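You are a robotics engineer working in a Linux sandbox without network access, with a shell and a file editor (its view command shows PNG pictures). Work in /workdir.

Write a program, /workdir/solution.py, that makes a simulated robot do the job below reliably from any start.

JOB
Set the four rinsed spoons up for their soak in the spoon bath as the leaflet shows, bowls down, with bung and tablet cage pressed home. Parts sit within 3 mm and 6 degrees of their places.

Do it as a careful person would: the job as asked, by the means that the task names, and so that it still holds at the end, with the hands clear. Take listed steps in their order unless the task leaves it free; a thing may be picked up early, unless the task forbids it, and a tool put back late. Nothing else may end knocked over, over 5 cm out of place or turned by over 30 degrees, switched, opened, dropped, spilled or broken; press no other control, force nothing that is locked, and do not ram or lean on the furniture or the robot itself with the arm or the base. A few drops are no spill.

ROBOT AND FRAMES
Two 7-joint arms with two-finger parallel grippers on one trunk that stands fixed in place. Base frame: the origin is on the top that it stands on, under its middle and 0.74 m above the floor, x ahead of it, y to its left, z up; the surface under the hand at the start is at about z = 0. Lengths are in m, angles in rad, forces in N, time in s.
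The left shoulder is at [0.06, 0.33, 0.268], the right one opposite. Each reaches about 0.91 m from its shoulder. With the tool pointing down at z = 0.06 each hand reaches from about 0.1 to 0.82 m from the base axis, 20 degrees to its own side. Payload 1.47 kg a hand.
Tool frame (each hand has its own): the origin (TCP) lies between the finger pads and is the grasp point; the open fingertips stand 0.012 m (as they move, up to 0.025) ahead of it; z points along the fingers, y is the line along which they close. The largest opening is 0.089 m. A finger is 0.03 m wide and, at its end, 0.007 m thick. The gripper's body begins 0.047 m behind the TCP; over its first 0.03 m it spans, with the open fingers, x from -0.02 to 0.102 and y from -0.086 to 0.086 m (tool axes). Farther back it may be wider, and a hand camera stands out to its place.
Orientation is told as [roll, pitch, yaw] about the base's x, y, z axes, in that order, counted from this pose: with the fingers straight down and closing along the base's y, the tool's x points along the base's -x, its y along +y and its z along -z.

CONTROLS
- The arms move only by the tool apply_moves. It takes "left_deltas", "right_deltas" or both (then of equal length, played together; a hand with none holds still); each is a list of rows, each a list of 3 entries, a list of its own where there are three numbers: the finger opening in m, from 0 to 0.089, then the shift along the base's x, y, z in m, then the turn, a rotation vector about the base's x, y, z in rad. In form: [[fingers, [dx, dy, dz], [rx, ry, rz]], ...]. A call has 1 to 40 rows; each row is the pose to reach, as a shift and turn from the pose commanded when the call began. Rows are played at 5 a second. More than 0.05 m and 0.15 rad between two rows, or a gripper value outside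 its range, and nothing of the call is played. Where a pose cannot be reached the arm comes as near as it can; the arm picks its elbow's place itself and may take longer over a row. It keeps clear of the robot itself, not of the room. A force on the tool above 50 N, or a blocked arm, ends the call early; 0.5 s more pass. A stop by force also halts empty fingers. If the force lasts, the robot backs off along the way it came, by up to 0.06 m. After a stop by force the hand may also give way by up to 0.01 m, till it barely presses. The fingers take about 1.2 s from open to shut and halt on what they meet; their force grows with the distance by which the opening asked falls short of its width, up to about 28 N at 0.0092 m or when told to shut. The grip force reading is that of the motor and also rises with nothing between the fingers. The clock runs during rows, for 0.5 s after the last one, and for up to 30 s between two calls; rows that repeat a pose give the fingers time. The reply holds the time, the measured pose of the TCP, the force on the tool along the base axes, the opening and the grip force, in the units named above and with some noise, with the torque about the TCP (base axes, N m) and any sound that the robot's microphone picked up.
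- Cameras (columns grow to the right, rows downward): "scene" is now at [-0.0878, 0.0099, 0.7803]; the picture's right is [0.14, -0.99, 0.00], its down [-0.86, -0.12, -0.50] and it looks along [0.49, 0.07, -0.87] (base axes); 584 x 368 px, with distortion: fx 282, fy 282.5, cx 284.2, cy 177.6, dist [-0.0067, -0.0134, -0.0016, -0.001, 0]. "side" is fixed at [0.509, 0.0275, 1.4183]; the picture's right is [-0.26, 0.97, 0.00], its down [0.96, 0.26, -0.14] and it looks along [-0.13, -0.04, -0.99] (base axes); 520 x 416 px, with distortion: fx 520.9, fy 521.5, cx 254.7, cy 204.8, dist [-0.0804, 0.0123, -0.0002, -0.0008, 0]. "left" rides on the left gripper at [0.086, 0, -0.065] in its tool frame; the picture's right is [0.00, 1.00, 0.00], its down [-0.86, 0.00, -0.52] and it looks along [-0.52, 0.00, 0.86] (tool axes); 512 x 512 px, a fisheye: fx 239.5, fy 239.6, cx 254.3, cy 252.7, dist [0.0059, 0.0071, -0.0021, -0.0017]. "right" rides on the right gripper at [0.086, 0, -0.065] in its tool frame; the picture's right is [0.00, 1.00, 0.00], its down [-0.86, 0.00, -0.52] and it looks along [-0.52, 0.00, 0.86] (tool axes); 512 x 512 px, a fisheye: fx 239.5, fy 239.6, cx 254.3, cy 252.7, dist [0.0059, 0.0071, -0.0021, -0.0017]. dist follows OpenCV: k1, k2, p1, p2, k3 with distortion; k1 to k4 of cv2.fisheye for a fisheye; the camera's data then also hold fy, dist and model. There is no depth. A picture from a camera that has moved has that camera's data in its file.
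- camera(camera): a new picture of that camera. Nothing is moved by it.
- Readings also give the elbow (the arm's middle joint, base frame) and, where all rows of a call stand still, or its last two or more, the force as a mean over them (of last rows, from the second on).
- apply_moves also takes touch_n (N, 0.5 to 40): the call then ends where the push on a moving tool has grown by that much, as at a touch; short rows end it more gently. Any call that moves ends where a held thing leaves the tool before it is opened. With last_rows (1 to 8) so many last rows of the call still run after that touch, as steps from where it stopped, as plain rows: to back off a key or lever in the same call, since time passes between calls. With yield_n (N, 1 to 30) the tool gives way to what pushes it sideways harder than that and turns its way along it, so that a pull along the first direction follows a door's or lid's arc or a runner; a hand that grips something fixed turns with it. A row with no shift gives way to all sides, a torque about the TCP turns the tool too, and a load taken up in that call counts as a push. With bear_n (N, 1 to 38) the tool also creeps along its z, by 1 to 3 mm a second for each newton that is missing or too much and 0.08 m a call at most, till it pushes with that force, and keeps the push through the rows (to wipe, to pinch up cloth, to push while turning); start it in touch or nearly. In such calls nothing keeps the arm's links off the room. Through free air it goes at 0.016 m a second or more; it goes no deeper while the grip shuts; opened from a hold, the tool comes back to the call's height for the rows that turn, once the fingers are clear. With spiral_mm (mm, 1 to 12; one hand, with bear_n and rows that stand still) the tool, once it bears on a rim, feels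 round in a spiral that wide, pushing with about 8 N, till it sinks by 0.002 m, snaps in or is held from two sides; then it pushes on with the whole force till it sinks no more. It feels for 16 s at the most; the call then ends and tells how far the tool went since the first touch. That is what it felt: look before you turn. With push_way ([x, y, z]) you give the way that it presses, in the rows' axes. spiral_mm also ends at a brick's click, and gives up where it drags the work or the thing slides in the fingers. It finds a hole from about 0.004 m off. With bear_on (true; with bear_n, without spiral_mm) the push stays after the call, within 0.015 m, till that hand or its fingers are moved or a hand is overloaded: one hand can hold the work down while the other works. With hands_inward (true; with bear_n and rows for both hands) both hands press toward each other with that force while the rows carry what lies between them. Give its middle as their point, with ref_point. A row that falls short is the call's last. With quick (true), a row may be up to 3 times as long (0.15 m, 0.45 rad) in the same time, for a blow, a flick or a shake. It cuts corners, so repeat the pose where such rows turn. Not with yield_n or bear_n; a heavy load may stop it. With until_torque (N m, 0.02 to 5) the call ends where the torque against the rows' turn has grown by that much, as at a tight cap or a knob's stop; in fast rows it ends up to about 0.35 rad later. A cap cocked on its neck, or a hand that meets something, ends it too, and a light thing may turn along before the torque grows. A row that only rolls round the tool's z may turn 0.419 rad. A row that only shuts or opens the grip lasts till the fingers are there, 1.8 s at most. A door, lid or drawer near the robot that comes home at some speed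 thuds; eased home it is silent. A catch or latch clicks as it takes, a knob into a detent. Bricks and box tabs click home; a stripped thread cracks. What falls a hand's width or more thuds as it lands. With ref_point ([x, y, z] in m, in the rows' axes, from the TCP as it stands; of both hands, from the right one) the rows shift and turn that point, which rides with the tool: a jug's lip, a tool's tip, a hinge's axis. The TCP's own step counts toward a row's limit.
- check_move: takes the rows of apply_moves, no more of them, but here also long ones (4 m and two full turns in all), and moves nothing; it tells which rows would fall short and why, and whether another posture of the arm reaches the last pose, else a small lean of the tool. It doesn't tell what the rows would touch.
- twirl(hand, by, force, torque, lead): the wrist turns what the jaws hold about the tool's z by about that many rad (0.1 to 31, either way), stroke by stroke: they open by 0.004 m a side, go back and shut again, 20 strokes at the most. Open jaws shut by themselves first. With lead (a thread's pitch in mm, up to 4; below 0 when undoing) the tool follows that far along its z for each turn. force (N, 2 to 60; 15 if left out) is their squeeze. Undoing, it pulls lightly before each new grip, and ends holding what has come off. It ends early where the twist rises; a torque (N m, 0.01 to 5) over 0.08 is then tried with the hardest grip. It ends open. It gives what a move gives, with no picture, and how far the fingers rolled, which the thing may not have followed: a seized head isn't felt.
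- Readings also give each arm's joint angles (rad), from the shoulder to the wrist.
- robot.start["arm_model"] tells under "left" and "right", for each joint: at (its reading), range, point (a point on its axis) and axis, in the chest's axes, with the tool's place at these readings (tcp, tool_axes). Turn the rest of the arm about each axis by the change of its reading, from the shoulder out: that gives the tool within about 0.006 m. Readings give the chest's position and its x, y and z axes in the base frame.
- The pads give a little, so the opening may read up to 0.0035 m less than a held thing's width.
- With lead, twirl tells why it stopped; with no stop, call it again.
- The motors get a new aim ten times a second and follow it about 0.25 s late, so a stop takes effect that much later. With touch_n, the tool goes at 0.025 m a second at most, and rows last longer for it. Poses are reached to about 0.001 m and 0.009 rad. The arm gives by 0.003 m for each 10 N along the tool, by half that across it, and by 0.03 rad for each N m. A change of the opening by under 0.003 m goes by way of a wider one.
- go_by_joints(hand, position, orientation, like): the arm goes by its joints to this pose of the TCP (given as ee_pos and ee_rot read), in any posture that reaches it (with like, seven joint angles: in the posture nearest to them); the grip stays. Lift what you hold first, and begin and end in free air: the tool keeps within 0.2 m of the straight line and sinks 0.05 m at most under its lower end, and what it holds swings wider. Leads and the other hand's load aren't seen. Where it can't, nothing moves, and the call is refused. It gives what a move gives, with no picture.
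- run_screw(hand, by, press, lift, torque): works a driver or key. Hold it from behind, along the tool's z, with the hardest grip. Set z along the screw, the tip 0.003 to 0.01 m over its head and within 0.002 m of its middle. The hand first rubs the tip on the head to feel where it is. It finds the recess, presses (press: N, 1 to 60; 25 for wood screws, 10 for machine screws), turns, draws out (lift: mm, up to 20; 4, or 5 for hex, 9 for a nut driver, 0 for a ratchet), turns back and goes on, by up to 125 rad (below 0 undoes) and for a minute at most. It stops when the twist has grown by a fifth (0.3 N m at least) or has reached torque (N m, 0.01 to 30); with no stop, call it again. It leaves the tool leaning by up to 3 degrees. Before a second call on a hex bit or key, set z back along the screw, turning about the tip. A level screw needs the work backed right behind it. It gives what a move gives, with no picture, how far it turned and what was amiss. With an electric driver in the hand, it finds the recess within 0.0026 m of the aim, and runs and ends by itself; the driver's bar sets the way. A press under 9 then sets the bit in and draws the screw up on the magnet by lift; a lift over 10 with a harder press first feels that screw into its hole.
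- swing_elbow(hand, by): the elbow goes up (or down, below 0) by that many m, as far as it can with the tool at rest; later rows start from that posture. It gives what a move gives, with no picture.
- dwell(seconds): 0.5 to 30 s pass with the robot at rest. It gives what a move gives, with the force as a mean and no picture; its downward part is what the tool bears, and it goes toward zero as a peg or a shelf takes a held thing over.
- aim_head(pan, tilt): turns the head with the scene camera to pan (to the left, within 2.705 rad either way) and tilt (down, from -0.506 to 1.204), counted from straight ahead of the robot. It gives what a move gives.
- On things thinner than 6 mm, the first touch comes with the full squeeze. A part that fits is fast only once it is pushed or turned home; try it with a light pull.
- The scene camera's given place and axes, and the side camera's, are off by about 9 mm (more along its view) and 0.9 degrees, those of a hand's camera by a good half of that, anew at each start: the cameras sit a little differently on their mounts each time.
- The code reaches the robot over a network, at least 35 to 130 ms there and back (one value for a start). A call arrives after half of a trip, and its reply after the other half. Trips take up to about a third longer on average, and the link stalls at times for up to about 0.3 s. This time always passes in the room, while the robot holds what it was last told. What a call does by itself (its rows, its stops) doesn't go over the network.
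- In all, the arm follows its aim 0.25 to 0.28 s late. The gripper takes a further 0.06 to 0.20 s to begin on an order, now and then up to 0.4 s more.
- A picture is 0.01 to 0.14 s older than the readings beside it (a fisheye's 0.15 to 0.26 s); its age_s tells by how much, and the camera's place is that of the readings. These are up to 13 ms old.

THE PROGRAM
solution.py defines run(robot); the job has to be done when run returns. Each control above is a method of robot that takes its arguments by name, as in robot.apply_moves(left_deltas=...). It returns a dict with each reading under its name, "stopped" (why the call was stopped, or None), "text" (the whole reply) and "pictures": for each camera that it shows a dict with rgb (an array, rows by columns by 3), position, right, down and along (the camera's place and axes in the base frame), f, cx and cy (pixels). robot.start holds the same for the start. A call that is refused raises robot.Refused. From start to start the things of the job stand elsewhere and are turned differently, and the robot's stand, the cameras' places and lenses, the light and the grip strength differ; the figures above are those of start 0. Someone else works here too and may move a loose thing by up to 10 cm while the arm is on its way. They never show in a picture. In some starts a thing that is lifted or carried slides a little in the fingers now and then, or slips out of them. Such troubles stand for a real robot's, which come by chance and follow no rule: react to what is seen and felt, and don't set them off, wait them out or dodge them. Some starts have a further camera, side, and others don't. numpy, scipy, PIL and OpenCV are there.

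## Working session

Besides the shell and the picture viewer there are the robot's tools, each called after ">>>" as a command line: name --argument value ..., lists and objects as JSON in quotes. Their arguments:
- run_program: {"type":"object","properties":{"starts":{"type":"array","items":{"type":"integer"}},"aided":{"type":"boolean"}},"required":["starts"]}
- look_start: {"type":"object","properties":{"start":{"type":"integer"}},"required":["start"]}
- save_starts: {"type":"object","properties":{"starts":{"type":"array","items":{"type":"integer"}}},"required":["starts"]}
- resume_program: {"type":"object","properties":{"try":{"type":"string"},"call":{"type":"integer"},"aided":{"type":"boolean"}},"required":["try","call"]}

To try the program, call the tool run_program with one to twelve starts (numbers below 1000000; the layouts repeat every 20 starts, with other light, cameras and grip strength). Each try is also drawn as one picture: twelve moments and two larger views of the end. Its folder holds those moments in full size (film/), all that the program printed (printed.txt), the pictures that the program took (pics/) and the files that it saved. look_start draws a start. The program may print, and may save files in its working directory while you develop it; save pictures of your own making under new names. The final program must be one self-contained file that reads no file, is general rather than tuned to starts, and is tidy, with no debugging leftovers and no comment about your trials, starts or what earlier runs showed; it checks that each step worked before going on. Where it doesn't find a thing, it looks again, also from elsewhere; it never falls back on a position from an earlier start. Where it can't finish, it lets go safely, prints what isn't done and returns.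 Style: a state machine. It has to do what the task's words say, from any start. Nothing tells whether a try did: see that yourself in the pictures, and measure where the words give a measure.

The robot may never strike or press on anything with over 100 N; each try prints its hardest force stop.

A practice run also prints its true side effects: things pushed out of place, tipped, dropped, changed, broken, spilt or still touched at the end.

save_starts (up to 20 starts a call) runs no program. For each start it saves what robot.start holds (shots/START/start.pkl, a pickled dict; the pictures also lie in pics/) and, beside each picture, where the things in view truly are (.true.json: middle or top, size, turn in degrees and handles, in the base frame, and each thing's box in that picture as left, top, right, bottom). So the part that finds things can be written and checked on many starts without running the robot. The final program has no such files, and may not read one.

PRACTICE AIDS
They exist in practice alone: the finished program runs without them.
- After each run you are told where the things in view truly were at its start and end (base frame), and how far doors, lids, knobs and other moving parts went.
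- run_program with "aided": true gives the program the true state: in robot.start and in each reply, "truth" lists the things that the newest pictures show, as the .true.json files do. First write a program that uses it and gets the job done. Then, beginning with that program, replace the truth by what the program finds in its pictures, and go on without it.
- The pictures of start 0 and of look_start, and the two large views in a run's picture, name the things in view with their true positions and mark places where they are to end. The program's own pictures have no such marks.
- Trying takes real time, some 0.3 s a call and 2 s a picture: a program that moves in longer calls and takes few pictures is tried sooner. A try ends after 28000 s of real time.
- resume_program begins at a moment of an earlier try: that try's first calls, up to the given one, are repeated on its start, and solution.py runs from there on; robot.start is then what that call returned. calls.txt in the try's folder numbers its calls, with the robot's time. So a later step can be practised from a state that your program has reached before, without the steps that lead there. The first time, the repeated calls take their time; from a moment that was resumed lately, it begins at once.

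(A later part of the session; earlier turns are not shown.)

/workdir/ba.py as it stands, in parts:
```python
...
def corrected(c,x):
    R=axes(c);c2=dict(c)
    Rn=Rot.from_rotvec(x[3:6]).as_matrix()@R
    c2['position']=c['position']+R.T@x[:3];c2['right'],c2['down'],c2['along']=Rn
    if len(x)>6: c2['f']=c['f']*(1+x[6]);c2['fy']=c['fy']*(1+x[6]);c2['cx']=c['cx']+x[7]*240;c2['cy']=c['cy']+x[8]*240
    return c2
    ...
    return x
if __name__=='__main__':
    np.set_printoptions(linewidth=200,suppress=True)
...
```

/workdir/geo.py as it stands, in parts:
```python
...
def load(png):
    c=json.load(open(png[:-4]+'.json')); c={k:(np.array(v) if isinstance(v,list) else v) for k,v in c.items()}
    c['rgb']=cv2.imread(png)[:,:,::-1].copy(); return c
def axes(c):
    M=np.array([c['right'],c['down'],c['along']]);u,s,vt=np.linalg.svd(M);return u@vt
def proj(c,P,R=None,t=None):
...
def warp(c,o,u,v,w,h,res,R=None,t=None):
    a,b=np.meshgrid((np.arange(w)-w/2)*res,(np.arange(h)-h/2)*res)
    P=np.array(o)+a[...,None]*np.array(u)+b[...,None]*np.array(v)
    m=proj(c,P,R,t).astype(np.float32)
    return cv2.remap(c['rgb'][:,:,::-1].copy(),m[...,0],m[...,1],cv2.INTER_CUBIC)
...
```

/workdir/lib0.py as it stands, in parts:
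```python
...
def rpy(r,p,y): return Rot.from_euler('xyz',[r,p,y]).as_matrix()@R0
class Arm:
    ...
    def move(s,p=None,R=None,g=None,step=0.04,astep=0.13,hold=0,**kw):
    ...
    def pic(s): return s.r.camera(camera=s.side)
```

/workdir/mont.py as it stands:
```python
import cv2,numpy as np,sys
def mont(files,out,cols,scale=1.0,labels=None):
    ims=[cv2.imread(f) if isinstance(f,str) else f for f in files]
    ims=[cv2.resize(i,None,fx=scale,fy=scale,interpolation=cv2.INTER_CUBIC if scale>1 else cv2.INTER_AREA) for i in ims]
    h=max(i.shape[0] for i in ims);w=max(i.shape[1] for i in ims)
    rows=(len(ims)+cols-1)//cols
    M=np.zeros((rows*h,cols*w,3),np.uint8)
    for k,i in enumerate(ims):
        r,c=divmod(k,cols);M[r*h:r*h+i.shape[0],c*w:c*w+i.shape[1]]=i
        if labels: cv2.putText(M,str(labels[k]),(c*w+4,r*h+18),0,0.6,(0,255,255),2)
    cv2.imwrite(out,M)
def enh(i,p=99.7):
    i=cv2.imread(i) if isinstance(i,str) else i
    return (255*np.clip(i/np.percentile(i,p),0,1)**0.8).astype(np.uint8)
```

View /workdir/pics/m1.png

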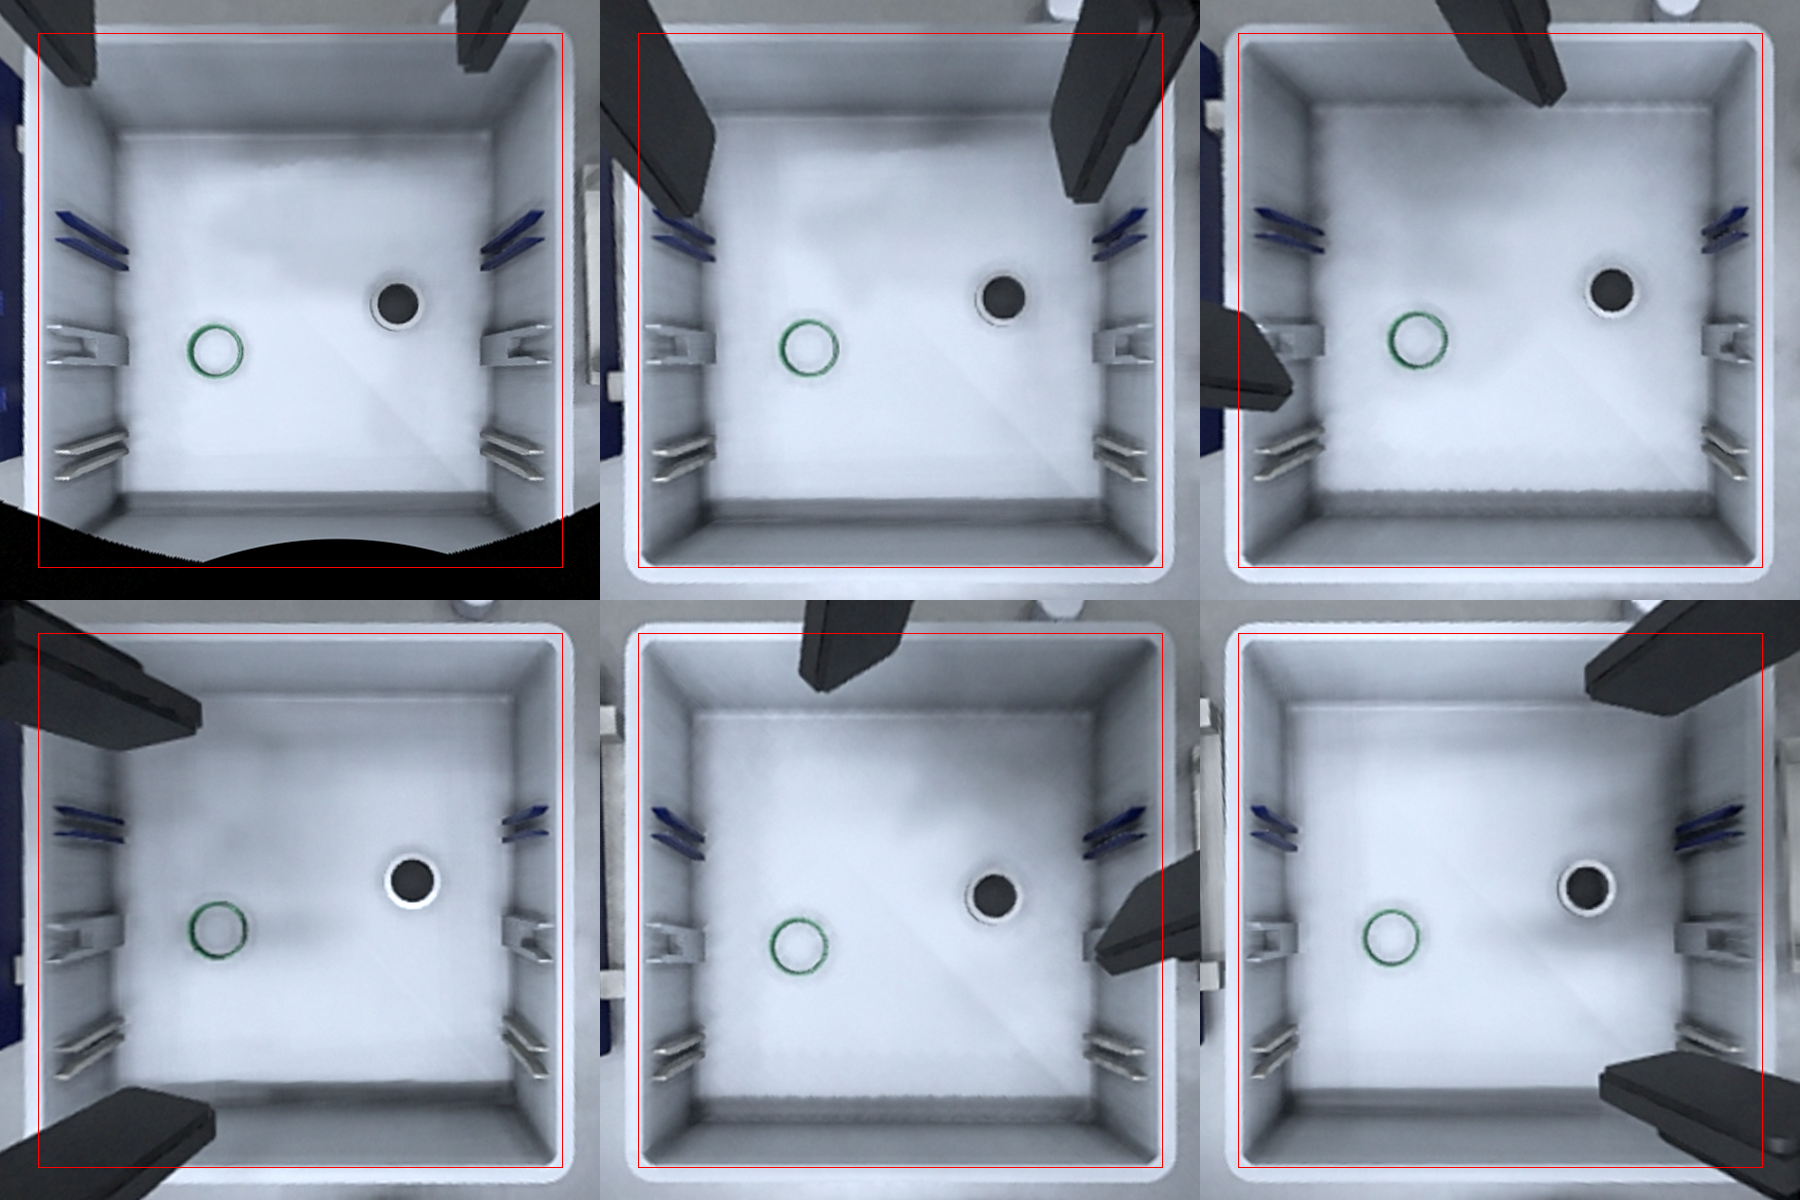

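```bash
cd /workdir; cat > fit0.py <<'E'
from ba import *
from scipy.ndimage import map_coordinates,gaussian_filter1d
np.set_printoptions(linewidth=200,suppress=True,precision=3)
def seg(a,b,n,inward):
    P=np.linspace(a,b,n);T=np.tile(np.subtract(b,a)/np.linalg.norm(np.subtract(b,a)),(n,1));return P,T,np.tile(inward,(n,1))
def circ(x,y,z,r,n):
    a=np.arange(n)*2*np.pi/n;N=-np.stack([np.cos(a),np.sin(a),0*a],1)
    return np.array([x,y,z])-r*N,np.stack([-np.sin(a),np.cos(a),0*a],1),N
def chan(c):
    r=c['rgb'].astype(np.float32)+6
    l=np.log(r);return dict(lum=np.log(r.mean(2)),lin=r.mean(2)/100,green=l[...,1]-(l[...,0]+l[...,2])/2,blue=l[...,2]-(l[...,0]+l[...,1])/2,red=l[...,0]-(l[...,1]+l[...,2])/2)
def usable(uv):
    u,v=uv[...,0],uv[...,1]
    return (np.hypot(u-255,v-255)<248)&(v<415)&~((v>285)&((u<195)|(u>320)))
def place(p,P,vec=False):
    c,s=np.cos(p[2]),np.sin(p[2]);Q=P@np.array([[c,s,0],[-s,c,0],[0,0,1]]);return Q if vec else Q+[p[0],p[1],0]
def measure(c,ch,P,T,N,kind,rng,thr):
    uv=proj(c,P);t=proj(c,P+1e-4*T)-uv;t/=np.linalg.norm(t,axis=1)[:,None];n=np.stack([-t[:,1],t[:,0]],1)
    n*=np.sign(np.sum(n*(proj(c,P+1e-4*N)-uv),1))[:,None]
    s=np.arange(-rng-3,rng+3.01,0.25)
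    pr=0
    for k in (-1,0,1):
        q=uv[:,None]+s[None,:,None]*n[:,None]+k*t[:,None];pr=pr+map_coordinates(ch,[q[...,1],q[...,0]],order=1)/3
    d=gaussian_filter1d(pr,3,axis=1,order=1)*4 if kind=='edge' else -gaussian_filter1d(pr,5,axis=1,order=2)*16
    d=d[:,12:-12];s=s[12:-12];k=np.clip(d.argmax(1),1,len(s)-2);i=np.arange(len(k));a,b,e=d[i,k-1],d[i,k],d[i,k+1]
    ok=(b>=a)&(b>=e)&(b>thr)&usable(uv)
    off=s[k]+0.25*0.5*(a-e)/np.minimum(a-2*b+e,-1e-9)
    return uv+off[:,None]*n,n,ok
def fit(cs,model,p0,free,rngs=(6,4,3,2,2,2),perview=False):
    p=dict(p0);CH=[chan(c) for c in cs]
    def cams(p): return [corrected(c,np.array([p[k] for k in HE])) for c in cs]
    for rng in rngs:
        obs=[];C=cams(p);m=model(p)
        for i,c in enumerate(C):
            for j,(P,T,N,ch,kind,thr) in enumerate(m):
                obs.append((i,j)+measure(c,CH[i][ch],P,T,N,kind,rng,thr))
        def res(p):
            C=cams(p);m=model(p);Rs=[axes(c) for c in C]
            return np.concatenate([np.sum((proj(C[i],m[j][0][ok],Rs[i])-q[ok])*n[ok],1) for i,j,q,n,ok in obs])
        e=res(p);J=np.stack([(res({**p,k:p[k]+1e-6})-e)/1e-6 for k in free],1);x=np.zeros(len(free))
        for _ in range(8):
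            r=e+J@x;w=1/(1+(r/(rng/5))**2);H=J.T@(J*w[:,None]);x-=np.linalg.solve(H+1e-3*np.eye(len(x)),J.T@(w*r))
        for k,v in zip(free,x): p[k]+=v
    e=res(p);sd=0.3*np.sqrt(np.diag(np.linalg.inv(H+1e-3*np.eye(len(x)))))
    print('n',len(e),'med',np.median(abs(e)).round(3),' '.join(f'{k}={p[k]*1000:.2f}({s*1000:.2f})' for k,s in zip(free,sd)))
    if perview:
        k=0;tab=np.zeros((len(cs),len(m)))
        for i,j,q,n,ok in obs:
            tab[i,j]=np.median(e[k:k+ok.sum()]) if ok.sum()>3 else np.nan;k+=ok.sum()
        print(tab.round(2))
    return p,cams(p)
HE=['tx','ty','tz','rx','ry','rz','df','dcx','dcy']
def bath(p):
    o=[];z=p['zr']
    for a,b,s in ((p['ai'],p['bi'],-1),(p['ao'],p['bo'],1)):
        for g in (1,-1):
            o.append(seg([g*a,-.09,z],[g*a,.09,z],40,[-g*s,0,0])+('lum','edge',0.02))
            o.append(seg([-.09,g*b,z],[.09,g*b,z],40,[0,-g*s,0])+('lum','edge',0.02))
    o.append(circ(p['gx'],p['gy'],p['gz'],p['gr'],40)+('green','ridge',0.01))
    P,T,N=circ(p['dx'],p['dy'],p['dz'],p['dr'],30);o.append((P,T,-N,'lin','edge',0.05))
    q=(p['x'],p['y'],p['a'])
    return [(place(q,m[0]),place(q,m[1],1),place(q,m[2],1))+m[3:] for m in o]
P0={**{k:0. for k in HE},**dict(zr=.052,ai=.103,bi=.105,ao=.110,bo=.112,gx=-.046,gy=-.018,gz=.004,gr=.015,dx=.055,dy=.006,dz=.004,dr=.011)}
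if __name__=='__main__':
    fs=sorted(glob.glob('/workdir/runs/003_start3/pics/*_right.png'))[11:21];cs=[load(f) for f in fs]
    p={**P0,'tx':-.007,'x':.249,'y':.03,'a':np.radians(-92)}
    D='ai bi ao bo gx gy gz gr dx dy dz dr'.split()
    p,_=fit(cs,bath,p,HE[:6]+['x','y','a']+D,perview=True)
    p,_=fit(cs,bath,p,HE[:6]+['x','y','a','zr']+D)
    p,_=fit(cs,bath,p,HE+['x','y','a','zr']+D,perview=True)
E
time python3 fit0.py
```

```text
n 2655 med 0.164 tx=-7.65(0.06) ty=-0.78(0.04) tz=0.07(0.05) rx=1.92(0.19) ry=-0.92(0.25) rz=1.06(0.21) x=247.85(0.01) y=30.37(0.01) a=-1603.32(0.22) ai=102.22(0.03) bi=104.30(0.04) ao=109.40(0.04) bo=111.40(0.04) gx=-48.26(0.06) gy=-16.03(0.02) gz=6.62(0.17) gr=13.65(0.02) dx=50.27(0.06) dy=9.04(0.03) dz=10.44(0.18) dr=10.83(0.02)
[[ 0.24  0.6   0.41   nan -0.15 -0.45  0.05   nan -0.01 -0.04]
 [-0.07  0.38 -0.11 -0.23 -0.12 -0.37  0.2   0.03  0.06  0.09]
 [ 0.16  0.32  0.29 -0.04 -0.21 -0.16  0.31  0.05  0.13  0.01]
 [-0.13  0.12  0.2   0.06 -0.16 -0.05  0.2  -0.23  0.02  0.07]
 [  nan -0.34  0.23 -0.21   nan  0.3   0.58  0.27  0.1  -0.11]
 [-0.15 -0.28 -0.06  0.01 -0.07  0.18  0.41 -0.06  0.04  0.02]
 [-0.08  0.35  0.    0.15  0.08 -0.05  0.31 -0.06 -0.12  0.01]
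 [-0.43 -0.17  0.07  0.03  0.35  0.21 -0.08 -0.22 -0.06  0.01]
 [-0.38  0.2    nan -0.26  0.17 -0.     nan  0.32 -0.12  0.08]
 [-0.19 -0.25 -0.11  0.25  0.07  0.31 -0.06 -0.37 -0.04  0.08]]
n 2657 med 0.16 tx=-7.69(0.06) ty=-1.07(0.08) tz=0.08(0.05) rx=2.65(0.25) ry=-0.96(0.25) rz=1.11(0.21) x=247.85(0.01) y=30.37(0.01) a=-1603.26(0.22) zr=51.34(0.15) ai=102.65(0.10) bi=104.72(0.10) ao=109.85(0.11) bo=111.86(0.11) gx=-48.47(0.08) gy=-16.10(0.03) gz=5.71(0.27) gr=13.71(0.02) dx=50.50(0.08) dy=9.08(0.03) dz=9.56(0.28) dr=10.88(0.02)
n 2655 med 0.154 tx=-7.42(0.09) ty=-0.16(0.17) tz=-0.14(0.21) rx=9.67(1.21) ry=-5.28(1.16) rz=0.77(0.22) df=0.98(1.15) dcx=5.34(1.45) dcy=10.48(1.77) x=247.84(0.01) y=30.37(0.01) a=-1603.24(0.23) zr=51.94(0.20) ai=102.27(0.14) bi=104.33(0.15) ao=109.45(0.15) bo=111.45(0.16) gx=-48.17(0.10) gy=-16.00(0.04) gz=6.98(0.36) gr=13.62(0.03) dx=50.16(0.10) dy=9.04(0.04) dz=10.89(0.37) dr=10.81(0.03)
[[ 0.26  0.4   0.35   nan -0.17 -0.29  0.06   nan -0.01 -0.04]
 [-0.02  0.35 -0.09 -0.21 -0.16 -0.38  0.19  0.04  0.05  0.11]
 [ 0.1   0.28  0.22 -0.07 -0.14 -0.14  0.36  0.04  0.11  0.  ]
 [-0.13  0.11  0.26  0.06 -0.16 -0.06  0.11 -0.23  0.01  0.06]
 [  nan -0.36  0.06 -0.26   nan  0.3   0.71  0.27  0.08 -0.11]
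 [-0.1  -0.27 -0.03  0.03 -0.05  0.16  0.32 -0.11 -0.01  0.02]
 [-0.1   0.28 -0.01  0.1   0.13 -0.03  0.31 -0.   -0.11  0.  ]
 [-0.41 -0.07  0.06  0.06  0.3   0.09 -0.07 -0.2  -0.05  0.06]
 [-0.54  0.14   nan -0.24  0.28  0.02   nan  0.28 -0.1   0.06]
 [-0.17 -0.28 -0.08  0.29  0.03  0.3  -0.05 -0.43 -0.02  0.07]]
real	0m11.838s
user	0m13.638s
sys	0m0.288s
```

```bash
cd /workdir; cat >> mont.py <<'E'
def grid(im,res,c0,sg=(1,-1),step=0.01,col=(0,0,255),lab=1):
    h,w=im.shape[:2];o=im.copy()
    for ax,n in ((0,w),(1,h)):
        lo,hi=sorted((c0[ax]-n/2*res,c0[ax]+n/2*res))
        for k in range(int(np.ceil(lo/step)),int(hi/step)+1):
            q=int(round(n/2+sg[ax]*(k*step-c0[ax])/res))
            cv2.line(o,(q,0) if ax==0 else (0,q),(q,h) if ax==0 else (w,q),col,1)
            if k%lab==0: cv2.putText(im,f'{k*step*1000:.0f}',(q+1,12) if ax==0 else (1,q-2),0,0.4,(0,255,255),1)
    return cv2.addWeighted(im,0.7,o,0.3,0)
E
python3 - <<'E'
from fit0 import *;from mont import *
fs=sorted(glob.glob('/workdir/runs/003_start3/pics/*_right.png'))[11:21]
cs=[corrected(load(f),np.array([-7.69,-1.0,.08,2.6,-.96,1.1])/1000) for f in fs]
q=(.24785,.03037,-1.60326)
W=lambda P:place(q,np.array(P,float));V=lambda P:place(q,np.array(P,float),1)
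ims=[]
for i,x in ((4,-.0975),(8,.0975),(0,-.0975),(0,.0975),(8,-.0975),(4,.0975)):
    ims.append(grid(enh(warp(cs[i],W([x,-.016,.025]),V([0,1,0]),V([0,0,-1]),900,420,0.00015)),.00015,(-.016,.025),step=.005))
mont(ims,'pics/m1.png',2)
fs=sorted(glob.glob('/workdir/runs/003_start3/pics/*_right.png'))
c=load(fs[9]);up=np.array([0.5,0,0.866])
im=enh(warp(c,np.array([0.523-0.005,-0.108,0])+0.052*up,[-0.05,-1,0],-up,1100,1100,0.00009))
cv2.imwrite('pics/m2.png',im)
E
```

```text
(no output)
```

View /workdir/pics/m1.png

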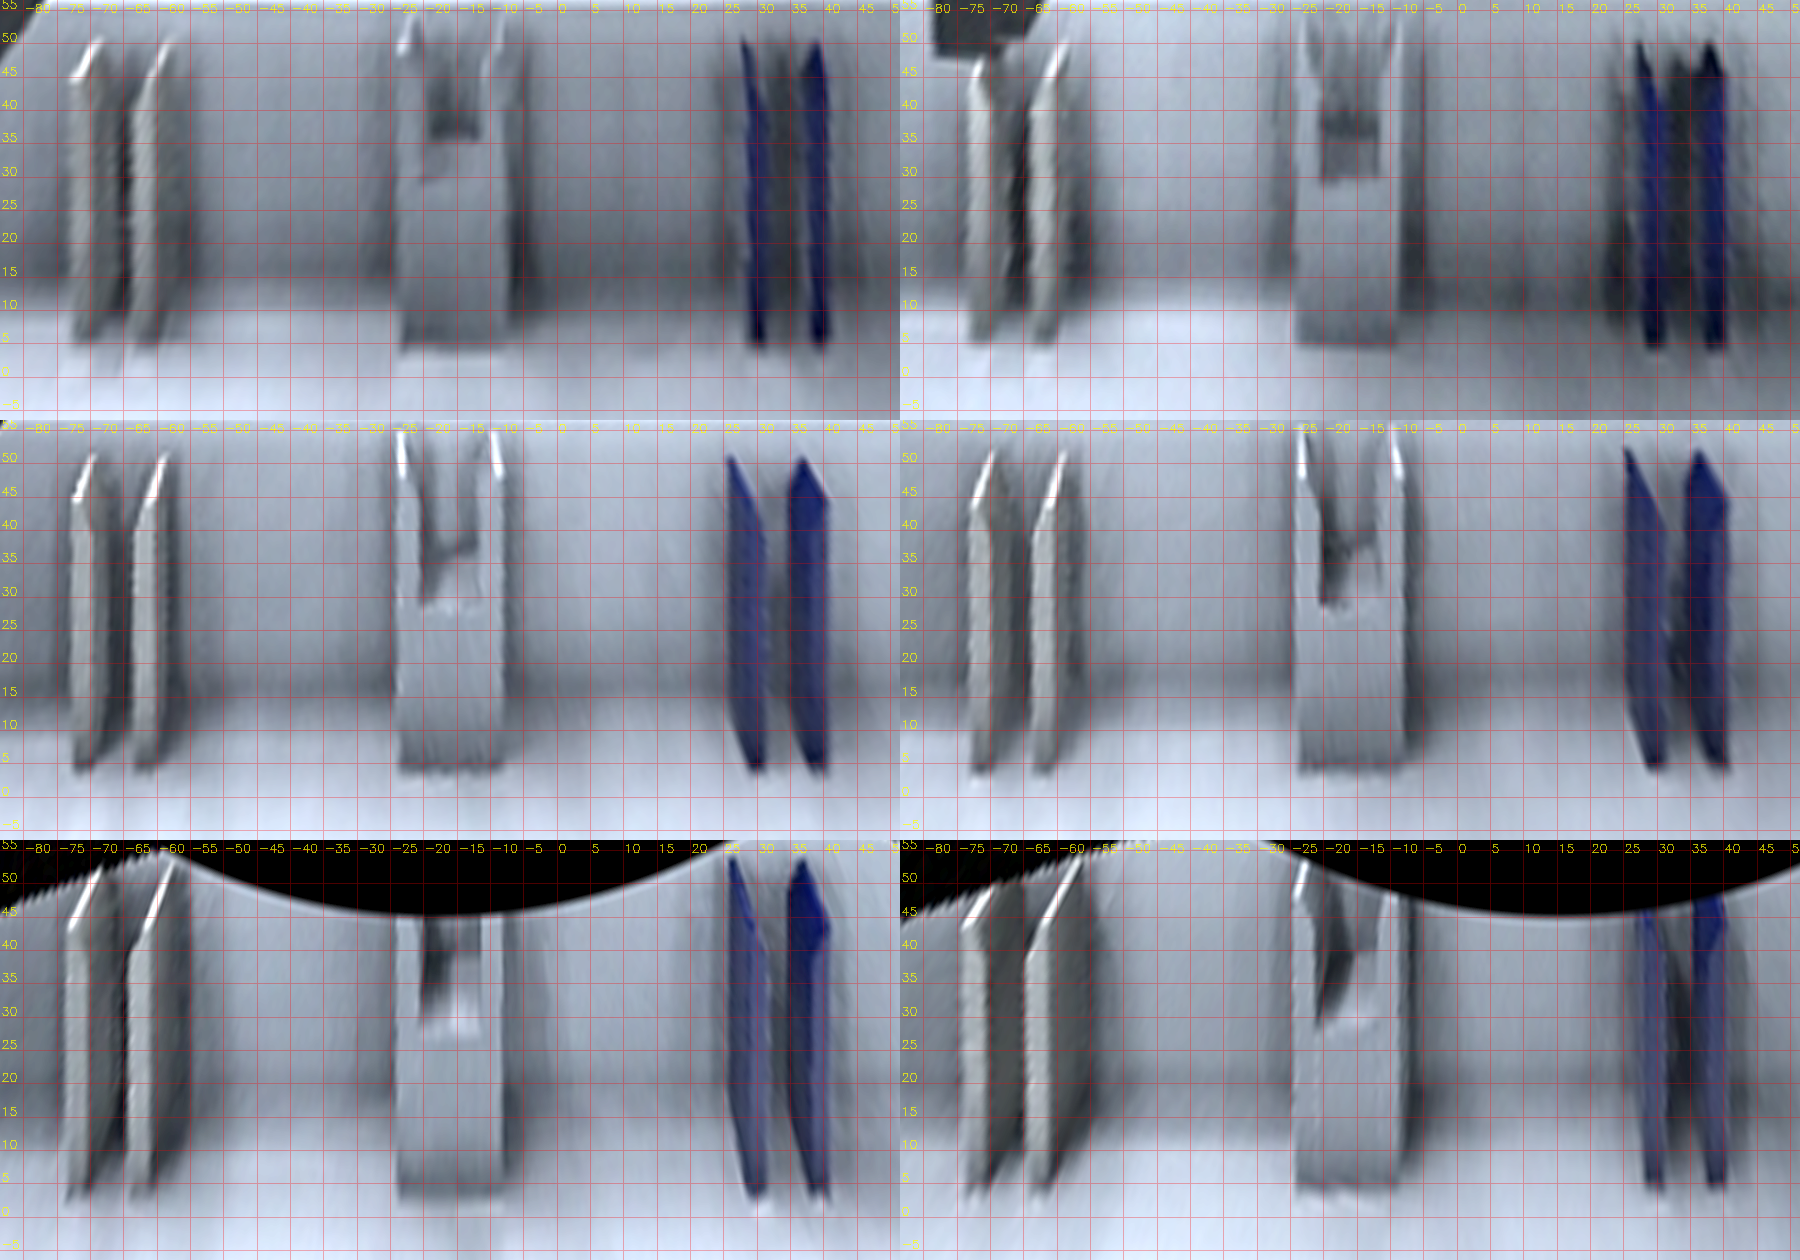

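View /workdir/pics/m2.png

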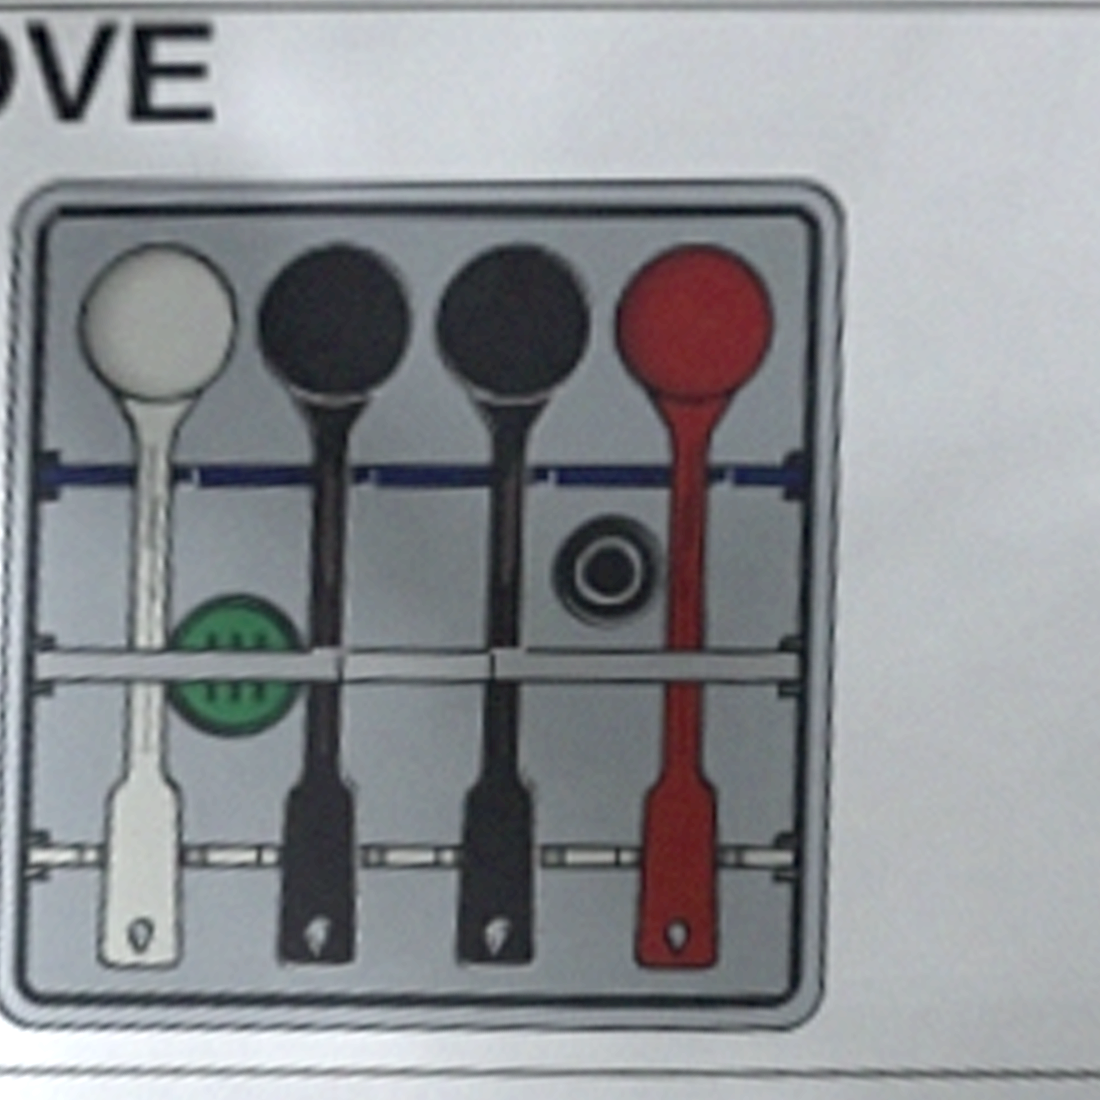

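```bash
cd /workdir; cat lib0.py > solution.py; cat >> solution.py <<'E'
def short(o,s='right'):
    print(o['time'],o['stopped'],o[s+'_ee_pos'],o[s+'_ee_rot'],o[s+'_ft_force'],o[s+'_grip_width'],o[s+'_finger_force'],o[s+'_joint angles'])
def run(robot):
    L=Arm(robot,'left');R=Arm(robot,'right')
    o=L.move([0.25,0.52,0.36],rpy(0,0,0.6))
    # settle test
    o=R.move([0.42,-0.14,0.10],rpy(0,0,-0.5));short(o)
    for i in range(3): short(robot.dwell(seconds=0.5))
    for d in ([.0005,0,0],[.0005,0,0],[-.0005,0,0],[0,.0005,0],[0,-.001,0],[0,0,.0005]):
        o=R.move(R.p+d);short(o)
    for g in (0.0,0.023,0.05):
        R.move([0.42,-0.14,0.035],g=g,hold=3)
        o=R.move([0.42,-0.14,0.0],step=0.002,touch_n=3);short(o)
        if g==0: print(o['text'])
        short(robot.dwell(seconds=0.5))
        o=robot.apply_moves(right_deltas=[[g,[0,0,0.02],[0,0,0]]]*2);short(o);R.p=np.array(o['right_ee_pos'])
    def look(c,yaw,d,z,pit):
        o=R.move(np.array([c[0],c[1],0])+[d*np.cos(yaw),d*np.sin(yaw),z],rpy(0,pit,yaw),g=0.089,hold=2);short(o);R.pic();return o
    t=[0.402,-0.057]
    R.move([0.42,-0.1,0.12])
    look(t,0,0.03,0.045,0);look(t,-1.57,0.03,0.045,0);look(t,-3.14,-0.01,0.05,-0.5)
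    R.move([0.3,-0.1,0.15]);b=[0.136,-0.164]
    look(b,-3.14,0.0,0.15,0);look(b,-3.14,0.02,0.05,0);look(b,-3.14,0.0,0.06,-0.5);look(b,-3.14,0.0,0.15,0)
    s=[0.284,-0.235]
    look(s,-3.14,0,0.09,0);look(s,-3.14,0.03,0.12,0.5);look(s,-1.57,0.03,0.10,0);look(s,-1.57,-0.05,0.11,-0.6);look(s,-1.57,0,0.2,0)
    c=[0.284,0.2]
    look([0.3,0.05],0,0,0.2,0);look(c,0,0.03,0.12,0.3);look(c,1.57,0.0,0.12,0);look(c,1.57,-0.02,0.10,-0.5);look(c,1.57,0.05,0.11,-0.3);look(c,0,0,0.14,0)
    look([0.289,0.29],0,0.03,0.12,0.3)
    look([0.543,0.3],0.3,0,0.15,0);look([0.543,0.332],0.3,0.02,0.06,0);o=look([0.543,0.332],0.3,-0.02,0.06,-0.4)
    print(o['text'])
E
```

```text
(no output)
```

>>> run_program --starts '[3]' --aided true

```text
start 3: the program ran to its end; ended at 87 s after 69 calls; force stops 0; side effects: none; picture: runs/004_start3/film.png
truly, at the start (base frame, m): spoon bath middle [0.249, 0.03, 0.026], turned -92.0 degrees; sterilising tablet middle [0.402, -0.057, 0.007], turned -11.0 degrees; blue comb middle [0.284, 0.18, 0.021], turned 0.0 degrees; white comb middle [0.284, 0.225, 0.021], turned 0.0 degrees; steel weight bar middle [0.289, 0.306, 0.019], turned 8.0 degrees; white dosing spoon middle [0.284, -0.208, 0.034], turned 0.0 degrees; brown dosing spoon middle [0.284, -0.318, 0.034], turned 0.0 degrees; brown dosing spoon middle [0.284, -0.152, 0.034], turned 0.0 degrees; red dosing spoon middle [0.284, -0.263, 0.034], turned 0.0 degrees; drain bung middle [0.136, -0.164, 0.008], turned -11.0 degrees; tablet cage middle [0.543, 0.332, 0.009], turned -28.0 degrees; spoon soak leaflet middle [0.613, -0.008, 0.133], turned -93.0 degrees; handle board middle [0.399, 0.435, 0.089], turned 0.0 degrees; short divider middle [0.399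, 0.475, 0.037], turned 0.0 degrees; green bottle cap middle [0.236, 0.38, 0.008], turned 90.0 degrees; short divider middle [0.399, 0.515, 0.037], turned 0.0 degrees
truly, at the end (base frame, m): spoon bath middle [0.276, 0.028, 0.026], turned -70.0 degrees; sterilising tablet middle [0.402, -0.057, 0.007], turned -11.0 degrees; blue comb middle [0.284, 0.18, 0.021], turned 0.0 degrees; white comb middle [0.284, 0.225, 0.021], turned 0.0 degrees; steel weight bar middle [0.289, 0.306, 0.019], turned 8.0 degrees; white dosing spoon middle [0.284, -0.208, 0.034], turned 0.0 degrees; brown dosing spoon middle [0.284, -0.318, 0.034], turned 0.0 degrees; brown dosing spoon middle [0.284, -0.152, 0.034], turned 0.0 degrees; red dosing spoon middle [0.284, -0.263, 0.034], turned 0.0 degrees; drain bung middle [0.136, -0.164, 0.008], turned -11.0 degrees; tablet cage middle [0.543, 0.332, 0.009], turned -28.0 degrees; handle board middle [0.399, 0.435, 0.089], turned 0.0 degrees; green bottle cap middle [0.236, 0.38, 0.008], turned 90.0 degrees; short divider middle [0.399, 0.475, 0.037], turned 0.0 degrees; green bottle cap middle [0.236, 0.45, 0.008], turned 90.0 degrees; short divider middle [0.399, 0.515, 0.037], turned 0.0 degrees
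truly, parts that move: red gift box left lid wing turns from 90 (shut) to 0 (open) degrees: 0 at the start, 0 to 0 on the way, 0 at the end; red gift box left back ear turns from 90 (shut) to 0 (open) degrees: 0 at the start, 0 to 0 on the way, 0 at the end; red gift box left side turns from 90 (shut) to 0 (open) degrees: 0 at the start, 0 to 0 on the way, 0 at the end; red gift box left front ear turns from 90 (shut) to 0 (open) degrees: -0 at the start, -0 to -0 on the way, -0 at the end; red gift box lid turns from 90 (shut) to 0 (open) degrees: -0 at the start, -0 to -0 on the way, -0 at the end; red gift box lid flap turns from 90 (shut) to 0 (open) degrees: 0 at the start, 0 to 0 on the way, 0 at the end
, -0.1829, 0.1019] [0.0, -0.748, -1.57] [0.1, 0.0, 0.3] 0.0888 0.0 [2.627, -1.152, -1.51, 2.337, -1.052, 2.056, 0.243]
62.0 None [0.2944, -0.2335, 0.1913] [0.0, -0.15, -1.571] [0.3, 0.7, -0.6] 0.0888 0.0 [1.972, -1.553, -0.923, 2.601, -0.995, 2.021, -0.047]
65.7 None [0.3108, 0.0517, 0.1925] [0.004, -0.148, 0.002] [0.4, -0.2, -0.4] 0.0888 0.1 [2.899, -1.414, -1.185, 2.114, -1.374, 1.859, -1.239]
69.3 None [0.3245, 0.2002, 0.1123] [-0.002, 0.152, 0.0] [-0.8, 0.8, -0.3] 0.0888 0.0 [1.614, 0.726, -0.747, 1.529, 0.641, 1.213, -2.436]
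73.0 None [0.2952, 0.2016, 0.1115] [0.0, -0.147, 1.575] [-0.3, 0.2, -0.1] 0.0888 0.1 [0.194, 0.791, 1.138, 1.829, -0.833, 0.937, -3.061]
74.9 None [0.2949, 0.182, 0.0916] [0.001, -0.646, 1.571] [-0.2, 0.2, 0.1] 0.0888 0.0 [-0.005, 0.707, 0.967, 2.204, -1.271, 0.086, -2.768]
76.7 None [0.294, 0.2527, 0.1018] [0.002, -0.447, 1.572] [0.2, 0.4, 0.2] 0.0888 0.0 [0.195, 0.857, 1.068, 1.887, -1.007, 0.548, -2.958]
80.4 None [0.2949, 0.2014, 0.1312] [0.003, -0.15, 0.001] [-0.5, -0.1, 1.0] 0.0888 0.0 [0.532, 0.576, 0.805, 1.745, -0.651, 1.021, -1.541]
82.1 None [0.3305, 0.29, 0.1109] [0.004, 0.148, 0.002] [1.1, -0.5, -0.4] 0.0888 0.0 [0.754, 1.059, 0.763, 0.958, -0.518, 1.363, -1.801]
83.7 None [0.4046, 0.2929, 0.1208] [0.012, 0.049, 0.1] [-0.3, -0.4, 0.0] 0.0888 0.1 [0.934, 1.281, 0.646, 0.38, -0.567, 1.566, -2.082]
84.8 None [0.4047, 0.2934, 0.1177] [0.013, 0.051, 0.099] [-0.5, -0.1, -0.5] 0.0888 0.1 [0.934, 1.286, 0.651, 0.38, -0.571, 1.562, -2.08]
86.8 None [0.3665, 0.2818, 0.1174] [0.099, -0.339, 0.085] [-0.7, 0.3, -0.4] 0.0888 0.0 [0.747, 0.768, 0.586, 1.452, -0.843, 0.916, -1.6]
time: 86.8
left_ee_pos: [0.2512, 0.5186, 0.362]
left_ee_rot: [0.002, 0.003, 0.6]
left_ft_force: [-0.6, 0.6, -0.3]
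left_mean force: [0.3, -0.1, 0.06]
left_torque: [-0.01, -0.04, 0.0]
left_grip_width: 0.0889
left_finger_force: 0.1
left_joint angles: [0.23, -0.918, -0.553, 2.22, -0.438, 1.747, -2.749]
left_elbow: [-0.1352, 0.404, 0.4818]
right_ee_pos: [0.3665, 0.2818, 0.1174]
right_ee_rot: [0.099, -0.339, 0.085]
right_ft_force: [-0.7, 0.3, -0.4]
right_mean force: [0.06, -0.21, 0.27]
right_torque: [0.02, 0.0, 0.0]
right_grip_width: 0.0888
right_finger_force: 0.0
right_joint angles: [0.747, 0.768, 0.586, 1.452, -0.843, 0.916, -1.6]
right_elbow: [0.2117, -0.1489, 0.4488]
right joints allow a turn about the tool's z of: [5.411, -1.571]
chest position: [0.0, -0.0, 0.2679]
chest axes: [[1.0, 0.0, 0.0], [0.0, 1.0, 0.0], [0.0, 0.0, 1.0]]
head pan, tilt: [0.119, 1.077]
```

```bash
cd /workdir; cat runs/004_start3/printed.txt | head -70; ls runs/004_start3/pics | grep png | tr '\n' ' '
```

```text
4.8 None [0.4199, -0.1404, 0.101] [-0.002, 0.0, -0.502] [-0.1, 0.2, 0.1] 0.0887 0.0 [0.592, 0.0, -0.106, 2.445, -0.002, 0.698, -2.152]
5.9 None [0.4194, -0.1405, 0.1005] [-0.002, 0.0, -0.501] [-0.7, 0.5, 0.4] 0.0887 0.1 [0.592, -0.002, -0.106, 2.449, -0.002, 0.696, -2.154]
7.0 None [0.4194, -0.1405, 0.1005] [-0.002, 0.0, -0.501] [0.4, 0.6, 0.2] 0.0887 0.0 [0.592, -0.002, -0.106, 2.449, -0.002, 0.696, -2.154]
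8.1 None [0.4194, -0.1405, 0.1005] [-0.002, 0.0, -0.501] [-1.0, -0.3, -0.1] 0.0887 0.1 [0.592, -0.002, -0.106, 2.449, -0.002, 0.696, -2.154]
8.9 None [0.4205, -0.1406, 0.1003] [-0.002, 0.0, -0.501] [-0.1, 0.8, 0.6] 0.0887 0.2 [0.592, 0.002, -0.106, 2.445, -0.002, 0.696, -2.155]
9.7 None [0.4205, -0.1405, 0.1004] [-0.002, 0.0, -0.501] [-0.8, 0.2, -0.3] 0.0887 0.1 [0.592, 0.002, -0.106, 2.445, -0.002, 0.696, -2.155]
10.5 None [0.4203, -0.1404, 0.0994] [-0.002, 0.0, -0.501] [-0.2, 0.3, 0.3] 0.0887 0.0 [0.592, 0.003, -0.106, 2.445, -0.002, 0.693, -2.155]
11.3 None [0.4203, -0.1404, 0.0994] [-0.002, 0.0, -0.501] [0.2, 0.1, 0.2] 0.0887 0.1 [0.592, 0.003, -0.106, 2.447, -0.002, 0.693, -2.155]
12.1 None [0.4206, -0.1406, 0.1005] [-0.002, 0.0, -0.501] [1.3, -0.4, -0.5] 0.0887 0.0 [0.592, 0.002, -0.106, 2.445, -0.002, 0.696, -2.155]
12.9 None [0.4206, -0.1406, 0.1004] [-0.002, 0.0, -0.501] [-0.1, -0.2, 0.3] 0.0887 0.0 [0.592, 0.002, -0.106, 2.445, -0.002, 0.696, -2.155]
stopped stopped in row 7 (right hand): the force on the tool changed by as much as was asked; the commanded pose now lies on the row's line, as far along as the tool got
16.6 stopped in row 7 (right hand): the force on the tool changed by as much as was asked; the commanded pose now lies on the row's line, as far along as the tool got [0.4201, -0.1405, 0.0243] [-0.002, 0.002, -0.501] [-0.6, -1.1, 0.4] 0.0 22.7 [0.574, 0.204, -0.086, 2.48, 0.042, 0.461, -2.189]
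time: 16.6
left_ee_pos: [0.2512, 0.5188, 0.362]
left_ee_rot: [0.002, 0.003, 0.6]
left_ft_force: [0.4, -0.8, 0.2]
left_torque: [-0.04, 0.03, 0.01]
left_grip_width: 0.0889
left_finger_force: 0.1
left_joint angles: [0.23, -0.918, -0.553, 2.22, -0.438, 1.747, -2.749]
left_elbow: [-0.1318, 0.4047, 0.4821]
right_ee_pos: [0.4201, -0.1405, 0.0243]
right_ee_rot: [-0.002, 0.002, -0.501]
right_ft_force: [-0.6, -1.1, 0.4]
right_torque: [0.01, -0.01, 0.06]
right_grip_width: 0.0
right_finger_force: 22.7
right_joint angles: [0.574, 0.204, -0.086, 2.48, 0.042, 0.461, -2.189]
right_elbow: [0.1563, -0.2744, 0.547]
right joints allow a turn about the tool's z of: [5.934, -1.047]
chest position: [0.0, -0.0, 0.2679]
chest axes: [[1.0, 0.0, 0.0], [0.0, 1.0, 0.0], [0.0, 0.0, 1.0]]
head pan, tilt: [0.119, 1.077]
stopped in row 7 (right hand): the force on the tool changed by as much as was asked; the commanded pose now lies on the row's line, as far along as the tool got
17.6 None [0.4201, -0.1405, 0.0243] [-0.002, 0.002, -0.501] [0.1, 0.0, 0.3] 0.0 22.6 [0.574, 0.204, -0.086, 2.48, 0.042, 0.461, -2.189]
18.6 None [0.4193, -0.1407, 0.0442] [-0.002, 0.002, -0.501] [0.8, 0.5, 0.0] 0.0 22.3 [0.574, 0.145, -0.087, 2.48, 0.028, 0.518, -2.178]
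stopped stopped in row 7 (right hand): the force on the tool changed by as much as was asked; the commanded pose now lies on the row's line, as far along as the tool got
22.0 stopped in row 7 (right hand): the force on the tool changed by as much as was asked; the commanded pose now lies on the row's line, as far along as the tool got [0.4214, -0.1395, 0.0253] [-0.002, 0.002, -0.501] [-0.1, 0.2, -0.1] 0.0226 0.1 [0.567, 0.206, -0.079, 2.475, 0.038, 0.464, -2.185]
23.1 None [0.4203, -0.1393, 0.0253] [0.0, 0.002, -0.501] [0.5, -0.3, 0.4] 0.0226 0.0 [0.567, 0.202, -0.079, 2.478, 0.038, 0.463, -2.183]
24.1 None [0.4214, -0.1398, 0.045] [0.0, 0.002, -0.501] [-0.2, 0.3, -0.2] 0.0226 0.1 [0.565, 0.147, -0.08, 2.473, 0.026, 0.524, -2.176]
stopped stopped in row 8 (right hand): the force on the tool changed by as much as was asked; the commanded pose now lies on the row's line, as far along as the tool got
27.8 stopped in row 8 (right hand): the force on the tool changed by as much as was asked; the commanded pose now lies on the row's line, as far along as the tool got [0.4194, -0.139, 0.0232] [0.0, 0.002, -0.501] [-0.9, -0.3, 0.4] 0.0501 0.1 [0.56, 0.208, -0.07, 2.48, 0.035, 0.456, -2.18]
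28.9 None [0.4195, -0.139, 0.0232] [0.0, 0.002, -0.501] [-0.5, 0.4, -0.1] 0.0501 0.1 [0.562, 0.208, -0.07, 2.48, 0.035, 0.456, -2.18]
29.9 None [0.4179, -0.141, 0.0437] [0.0, 0.002, -0.501] [0.0, 0.4, -0.8] 0.0501 0.0 [0.559, 0.141, -0.072, 2.487, 0.023, 0.517, -2.173]
32.9 None [0.4338, -0.0533, 0.0449] [0.003, 0.001, 0.004] [0.2, 0.0, 0.1] 0.0886 0.0 [0.586, 0.29, 0.049, 2.264, -0.019, 0.586, -2.496]
36.6 None [0.4041, -0.0859, 0.0452] [0.002, -0.002, -1.566] [1.0, -0.8, -0.4] 0.0886 0.0 [0.761, 0.183, -0.138, 2.424, 0.045, 0.538, -0.991]
40.3 None [0.4161, -0.0552, 0.0524] [-0.012, -0.497, -3.138] [1.9, -2.6, 6.6] 0.0871 0.2 [0.834, 0.532, -0.339, 1.871, 0.433, 1.25, 0.26]
44.0 None [0.1386, -0.1608, 0.15] [0.0, -0.003, -3.14] [0.3, -0.9, 0.5] 0.0888 0.0 [1.044, -1.098, 0.096, 3.035, 0.094, 1.206, 1.051]
46.7 None [0.1184, -0.162, 0.0487] [0.001, -0.005, -3.14] [0.2, -0.3, -0.3] 0.0888 0.1 [1.944, -1.328, -1.237, 3.157, -1.236, 1.321, 1.957]
48.6 None [0.138, -0.1628, 0.0598] [-0.007, -0.499, -3.135] [-0.8, 0.2, -1.2] 0.0888 0.1 [1.911, -1.415, -1.52, 2.882, -0.976, 1.408, 1.567]
50.5 None [0.137, -0.164, 0.149] [0.0, 0.0, -3.136] [0.2, -0.1, 0.2] 0.0888 0.0 [1.97, -1.459, -0.764, 2.983, -0.757, 1.574, 1.854]
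52.6 None [0.2876, -0.2358, 0.0896] [0.0, 0.0, -3.136] [0.1, -0.6, 0.8] 0.0888 0.1 [1.592, -1.557, -1.255, 2.864, -1.262, 1.642, 1.321]
54.1 None [0.2652, -0.2324, 0.1119] [0.0, 0.351, -3.142] [0.4, -0.5, 0.1] 0.0888 0.1 [1.573, -2.016, -1.107, 3.161, -1.484, 1.986, 1.429]
57.8 None [0.2956, -0.263, 0.0921] [0.002, -0.146, -1.572] [0.8, -0.1, -0.3] 0.0888 0.1 [1.698, -1.639, -1.23, 2.813, -1.299, 1.888, -0.19]
59.9 None [0.2961, -0.1829, 0.1019] [0.0, -0.748, -1.57] [0.1, 0.0, 0.3] 0.0888 0.0 [2.627, -1.152, -1.51, 2.337, -1.052, 2.056, 0.243]
62.0 None [0.2944, -0.2335, 0.1913] [0.0, -0.15, -1.571] [0.3, 0.7, -0.6] 0.0888 0.0 [1.972, -1.553, -0.923, 2.601, -0.995, 2.021, -0.047]
65.7 None [0.3108, 0.0517, 0.1925] [0.004, -0.148, 0.002] [0.4, -0.2, -0.4] 0.0888 0.1 [2.899, -1.414, -1.185, 2.114, -1.374, 1.859, -1.239]
69.3 None [0.3245, 0.2002, 0.1123] [-0.002, 0.152, 0.0] [-0.8, 0.8, -0.3] 0.0888 0.0 [1.614, 0.726, -0.747, 1.529, 0.641, 1.213, -2.436]
73.0 None [0.2952, 0.2016, 0.1115] [0.0, -0.147, 1.575] [-0.3, 0.2, -0.1] 0.0888 0.1 [0.194, 0.791, 1.138, 1.829, -0.833, 0.937, -3.061]
74.9 None [0.2949, 0.182, 0.0916] [0.001, -0.646, 1.571] [-0.2, 0.2, 0.1] 0.0888 0.0 [-0.005, 0.707, 0.967, 2.204, -1.271, 0.086, -2.768]
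76.7 None [0.294, 0.2527, 0.1018] [0.002, -0.447, 1.572] [0.2, 0.4, 0.2] 0.0888 0.0 [0.195, 0.857, 1.068, 1.887, -1.007, 0.548, -2.958]
80.4 None [0.2949, 0.2014, 0.1312] [0.003, -0.15, 0.001] [-0.5, -0.1, 1.0] 0.0888 0.0 [0.532, 0.576, 0.805, 1.745, -0.651, 1.021, -1.541]
82.1 None [0.3305, 0.29, 0.1109] [0.004, 0.148, 0.002] [1.1, -0.5, -0.4] 0.0888 0.0 [0.754, 1.059, 0.763, 0.958, -0.518, 1.363, -1.801]
83.7 None [0.4046, 0.2929, 0.1208] [0.012, 0.049, 0.1] [-0.3, -0.4, 0.0] 0.0888 0.1 [0.934, 1.281, 0.646, 0.38, -0.567, 1.566, -2.082]
84.8 None [0.4047, 0.2934, 0.1177] [0.013, 0.051, 0.099] [-0.5, -0.1, -0.5] 0.0888 0.1 [0.934, 1.286, 0.651, 0.38, -0.571, 1.562, -2.08]
86.8 None [0.3665, 0.2818, 0.1174] [0.099, -0.339, 0.085] [-0.7, 0.3, -0.4] 0.0888 0.0 [0.747, 0.768, 0.586, 1.452, -0.843, 0.916, -1.6]
time: 86.8
left_ee_pos: [0.2512, 0.5186, 0.362]
left_ee_rot: [0.002, 0.003, 0.6]
left_ft_force: [-0.6, 0.6, -0.3]
000_left.png 000_right.png 000_scene.png 000_side.png 032_right.png 034_right.png 037_right.png 040_right.png 043_right.png 045_right.png 047_right.png 050_right.png 052_right.png 055_right.png 057_right.png 059_right.png 062_right.png 064_right.png 067_right.png 069_right.png 071_right.png 074_right.png 076_right.png 078_right.png 080_right.png 083_right.png 
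```

```bash
cd /workdir; python3 - <<'E'
from fit0 import *;from mont import *
d='runs/004_start3/pics/'
ims=[cv2.rotate(enh(d+f+'_right.png'),cv2.ROTATE_180) for f in ('032','034','037','043','045','050','055','064','069')]
mont(ims,'pics/m1.png',3,1.2)
E
```

```text
(no output)
```

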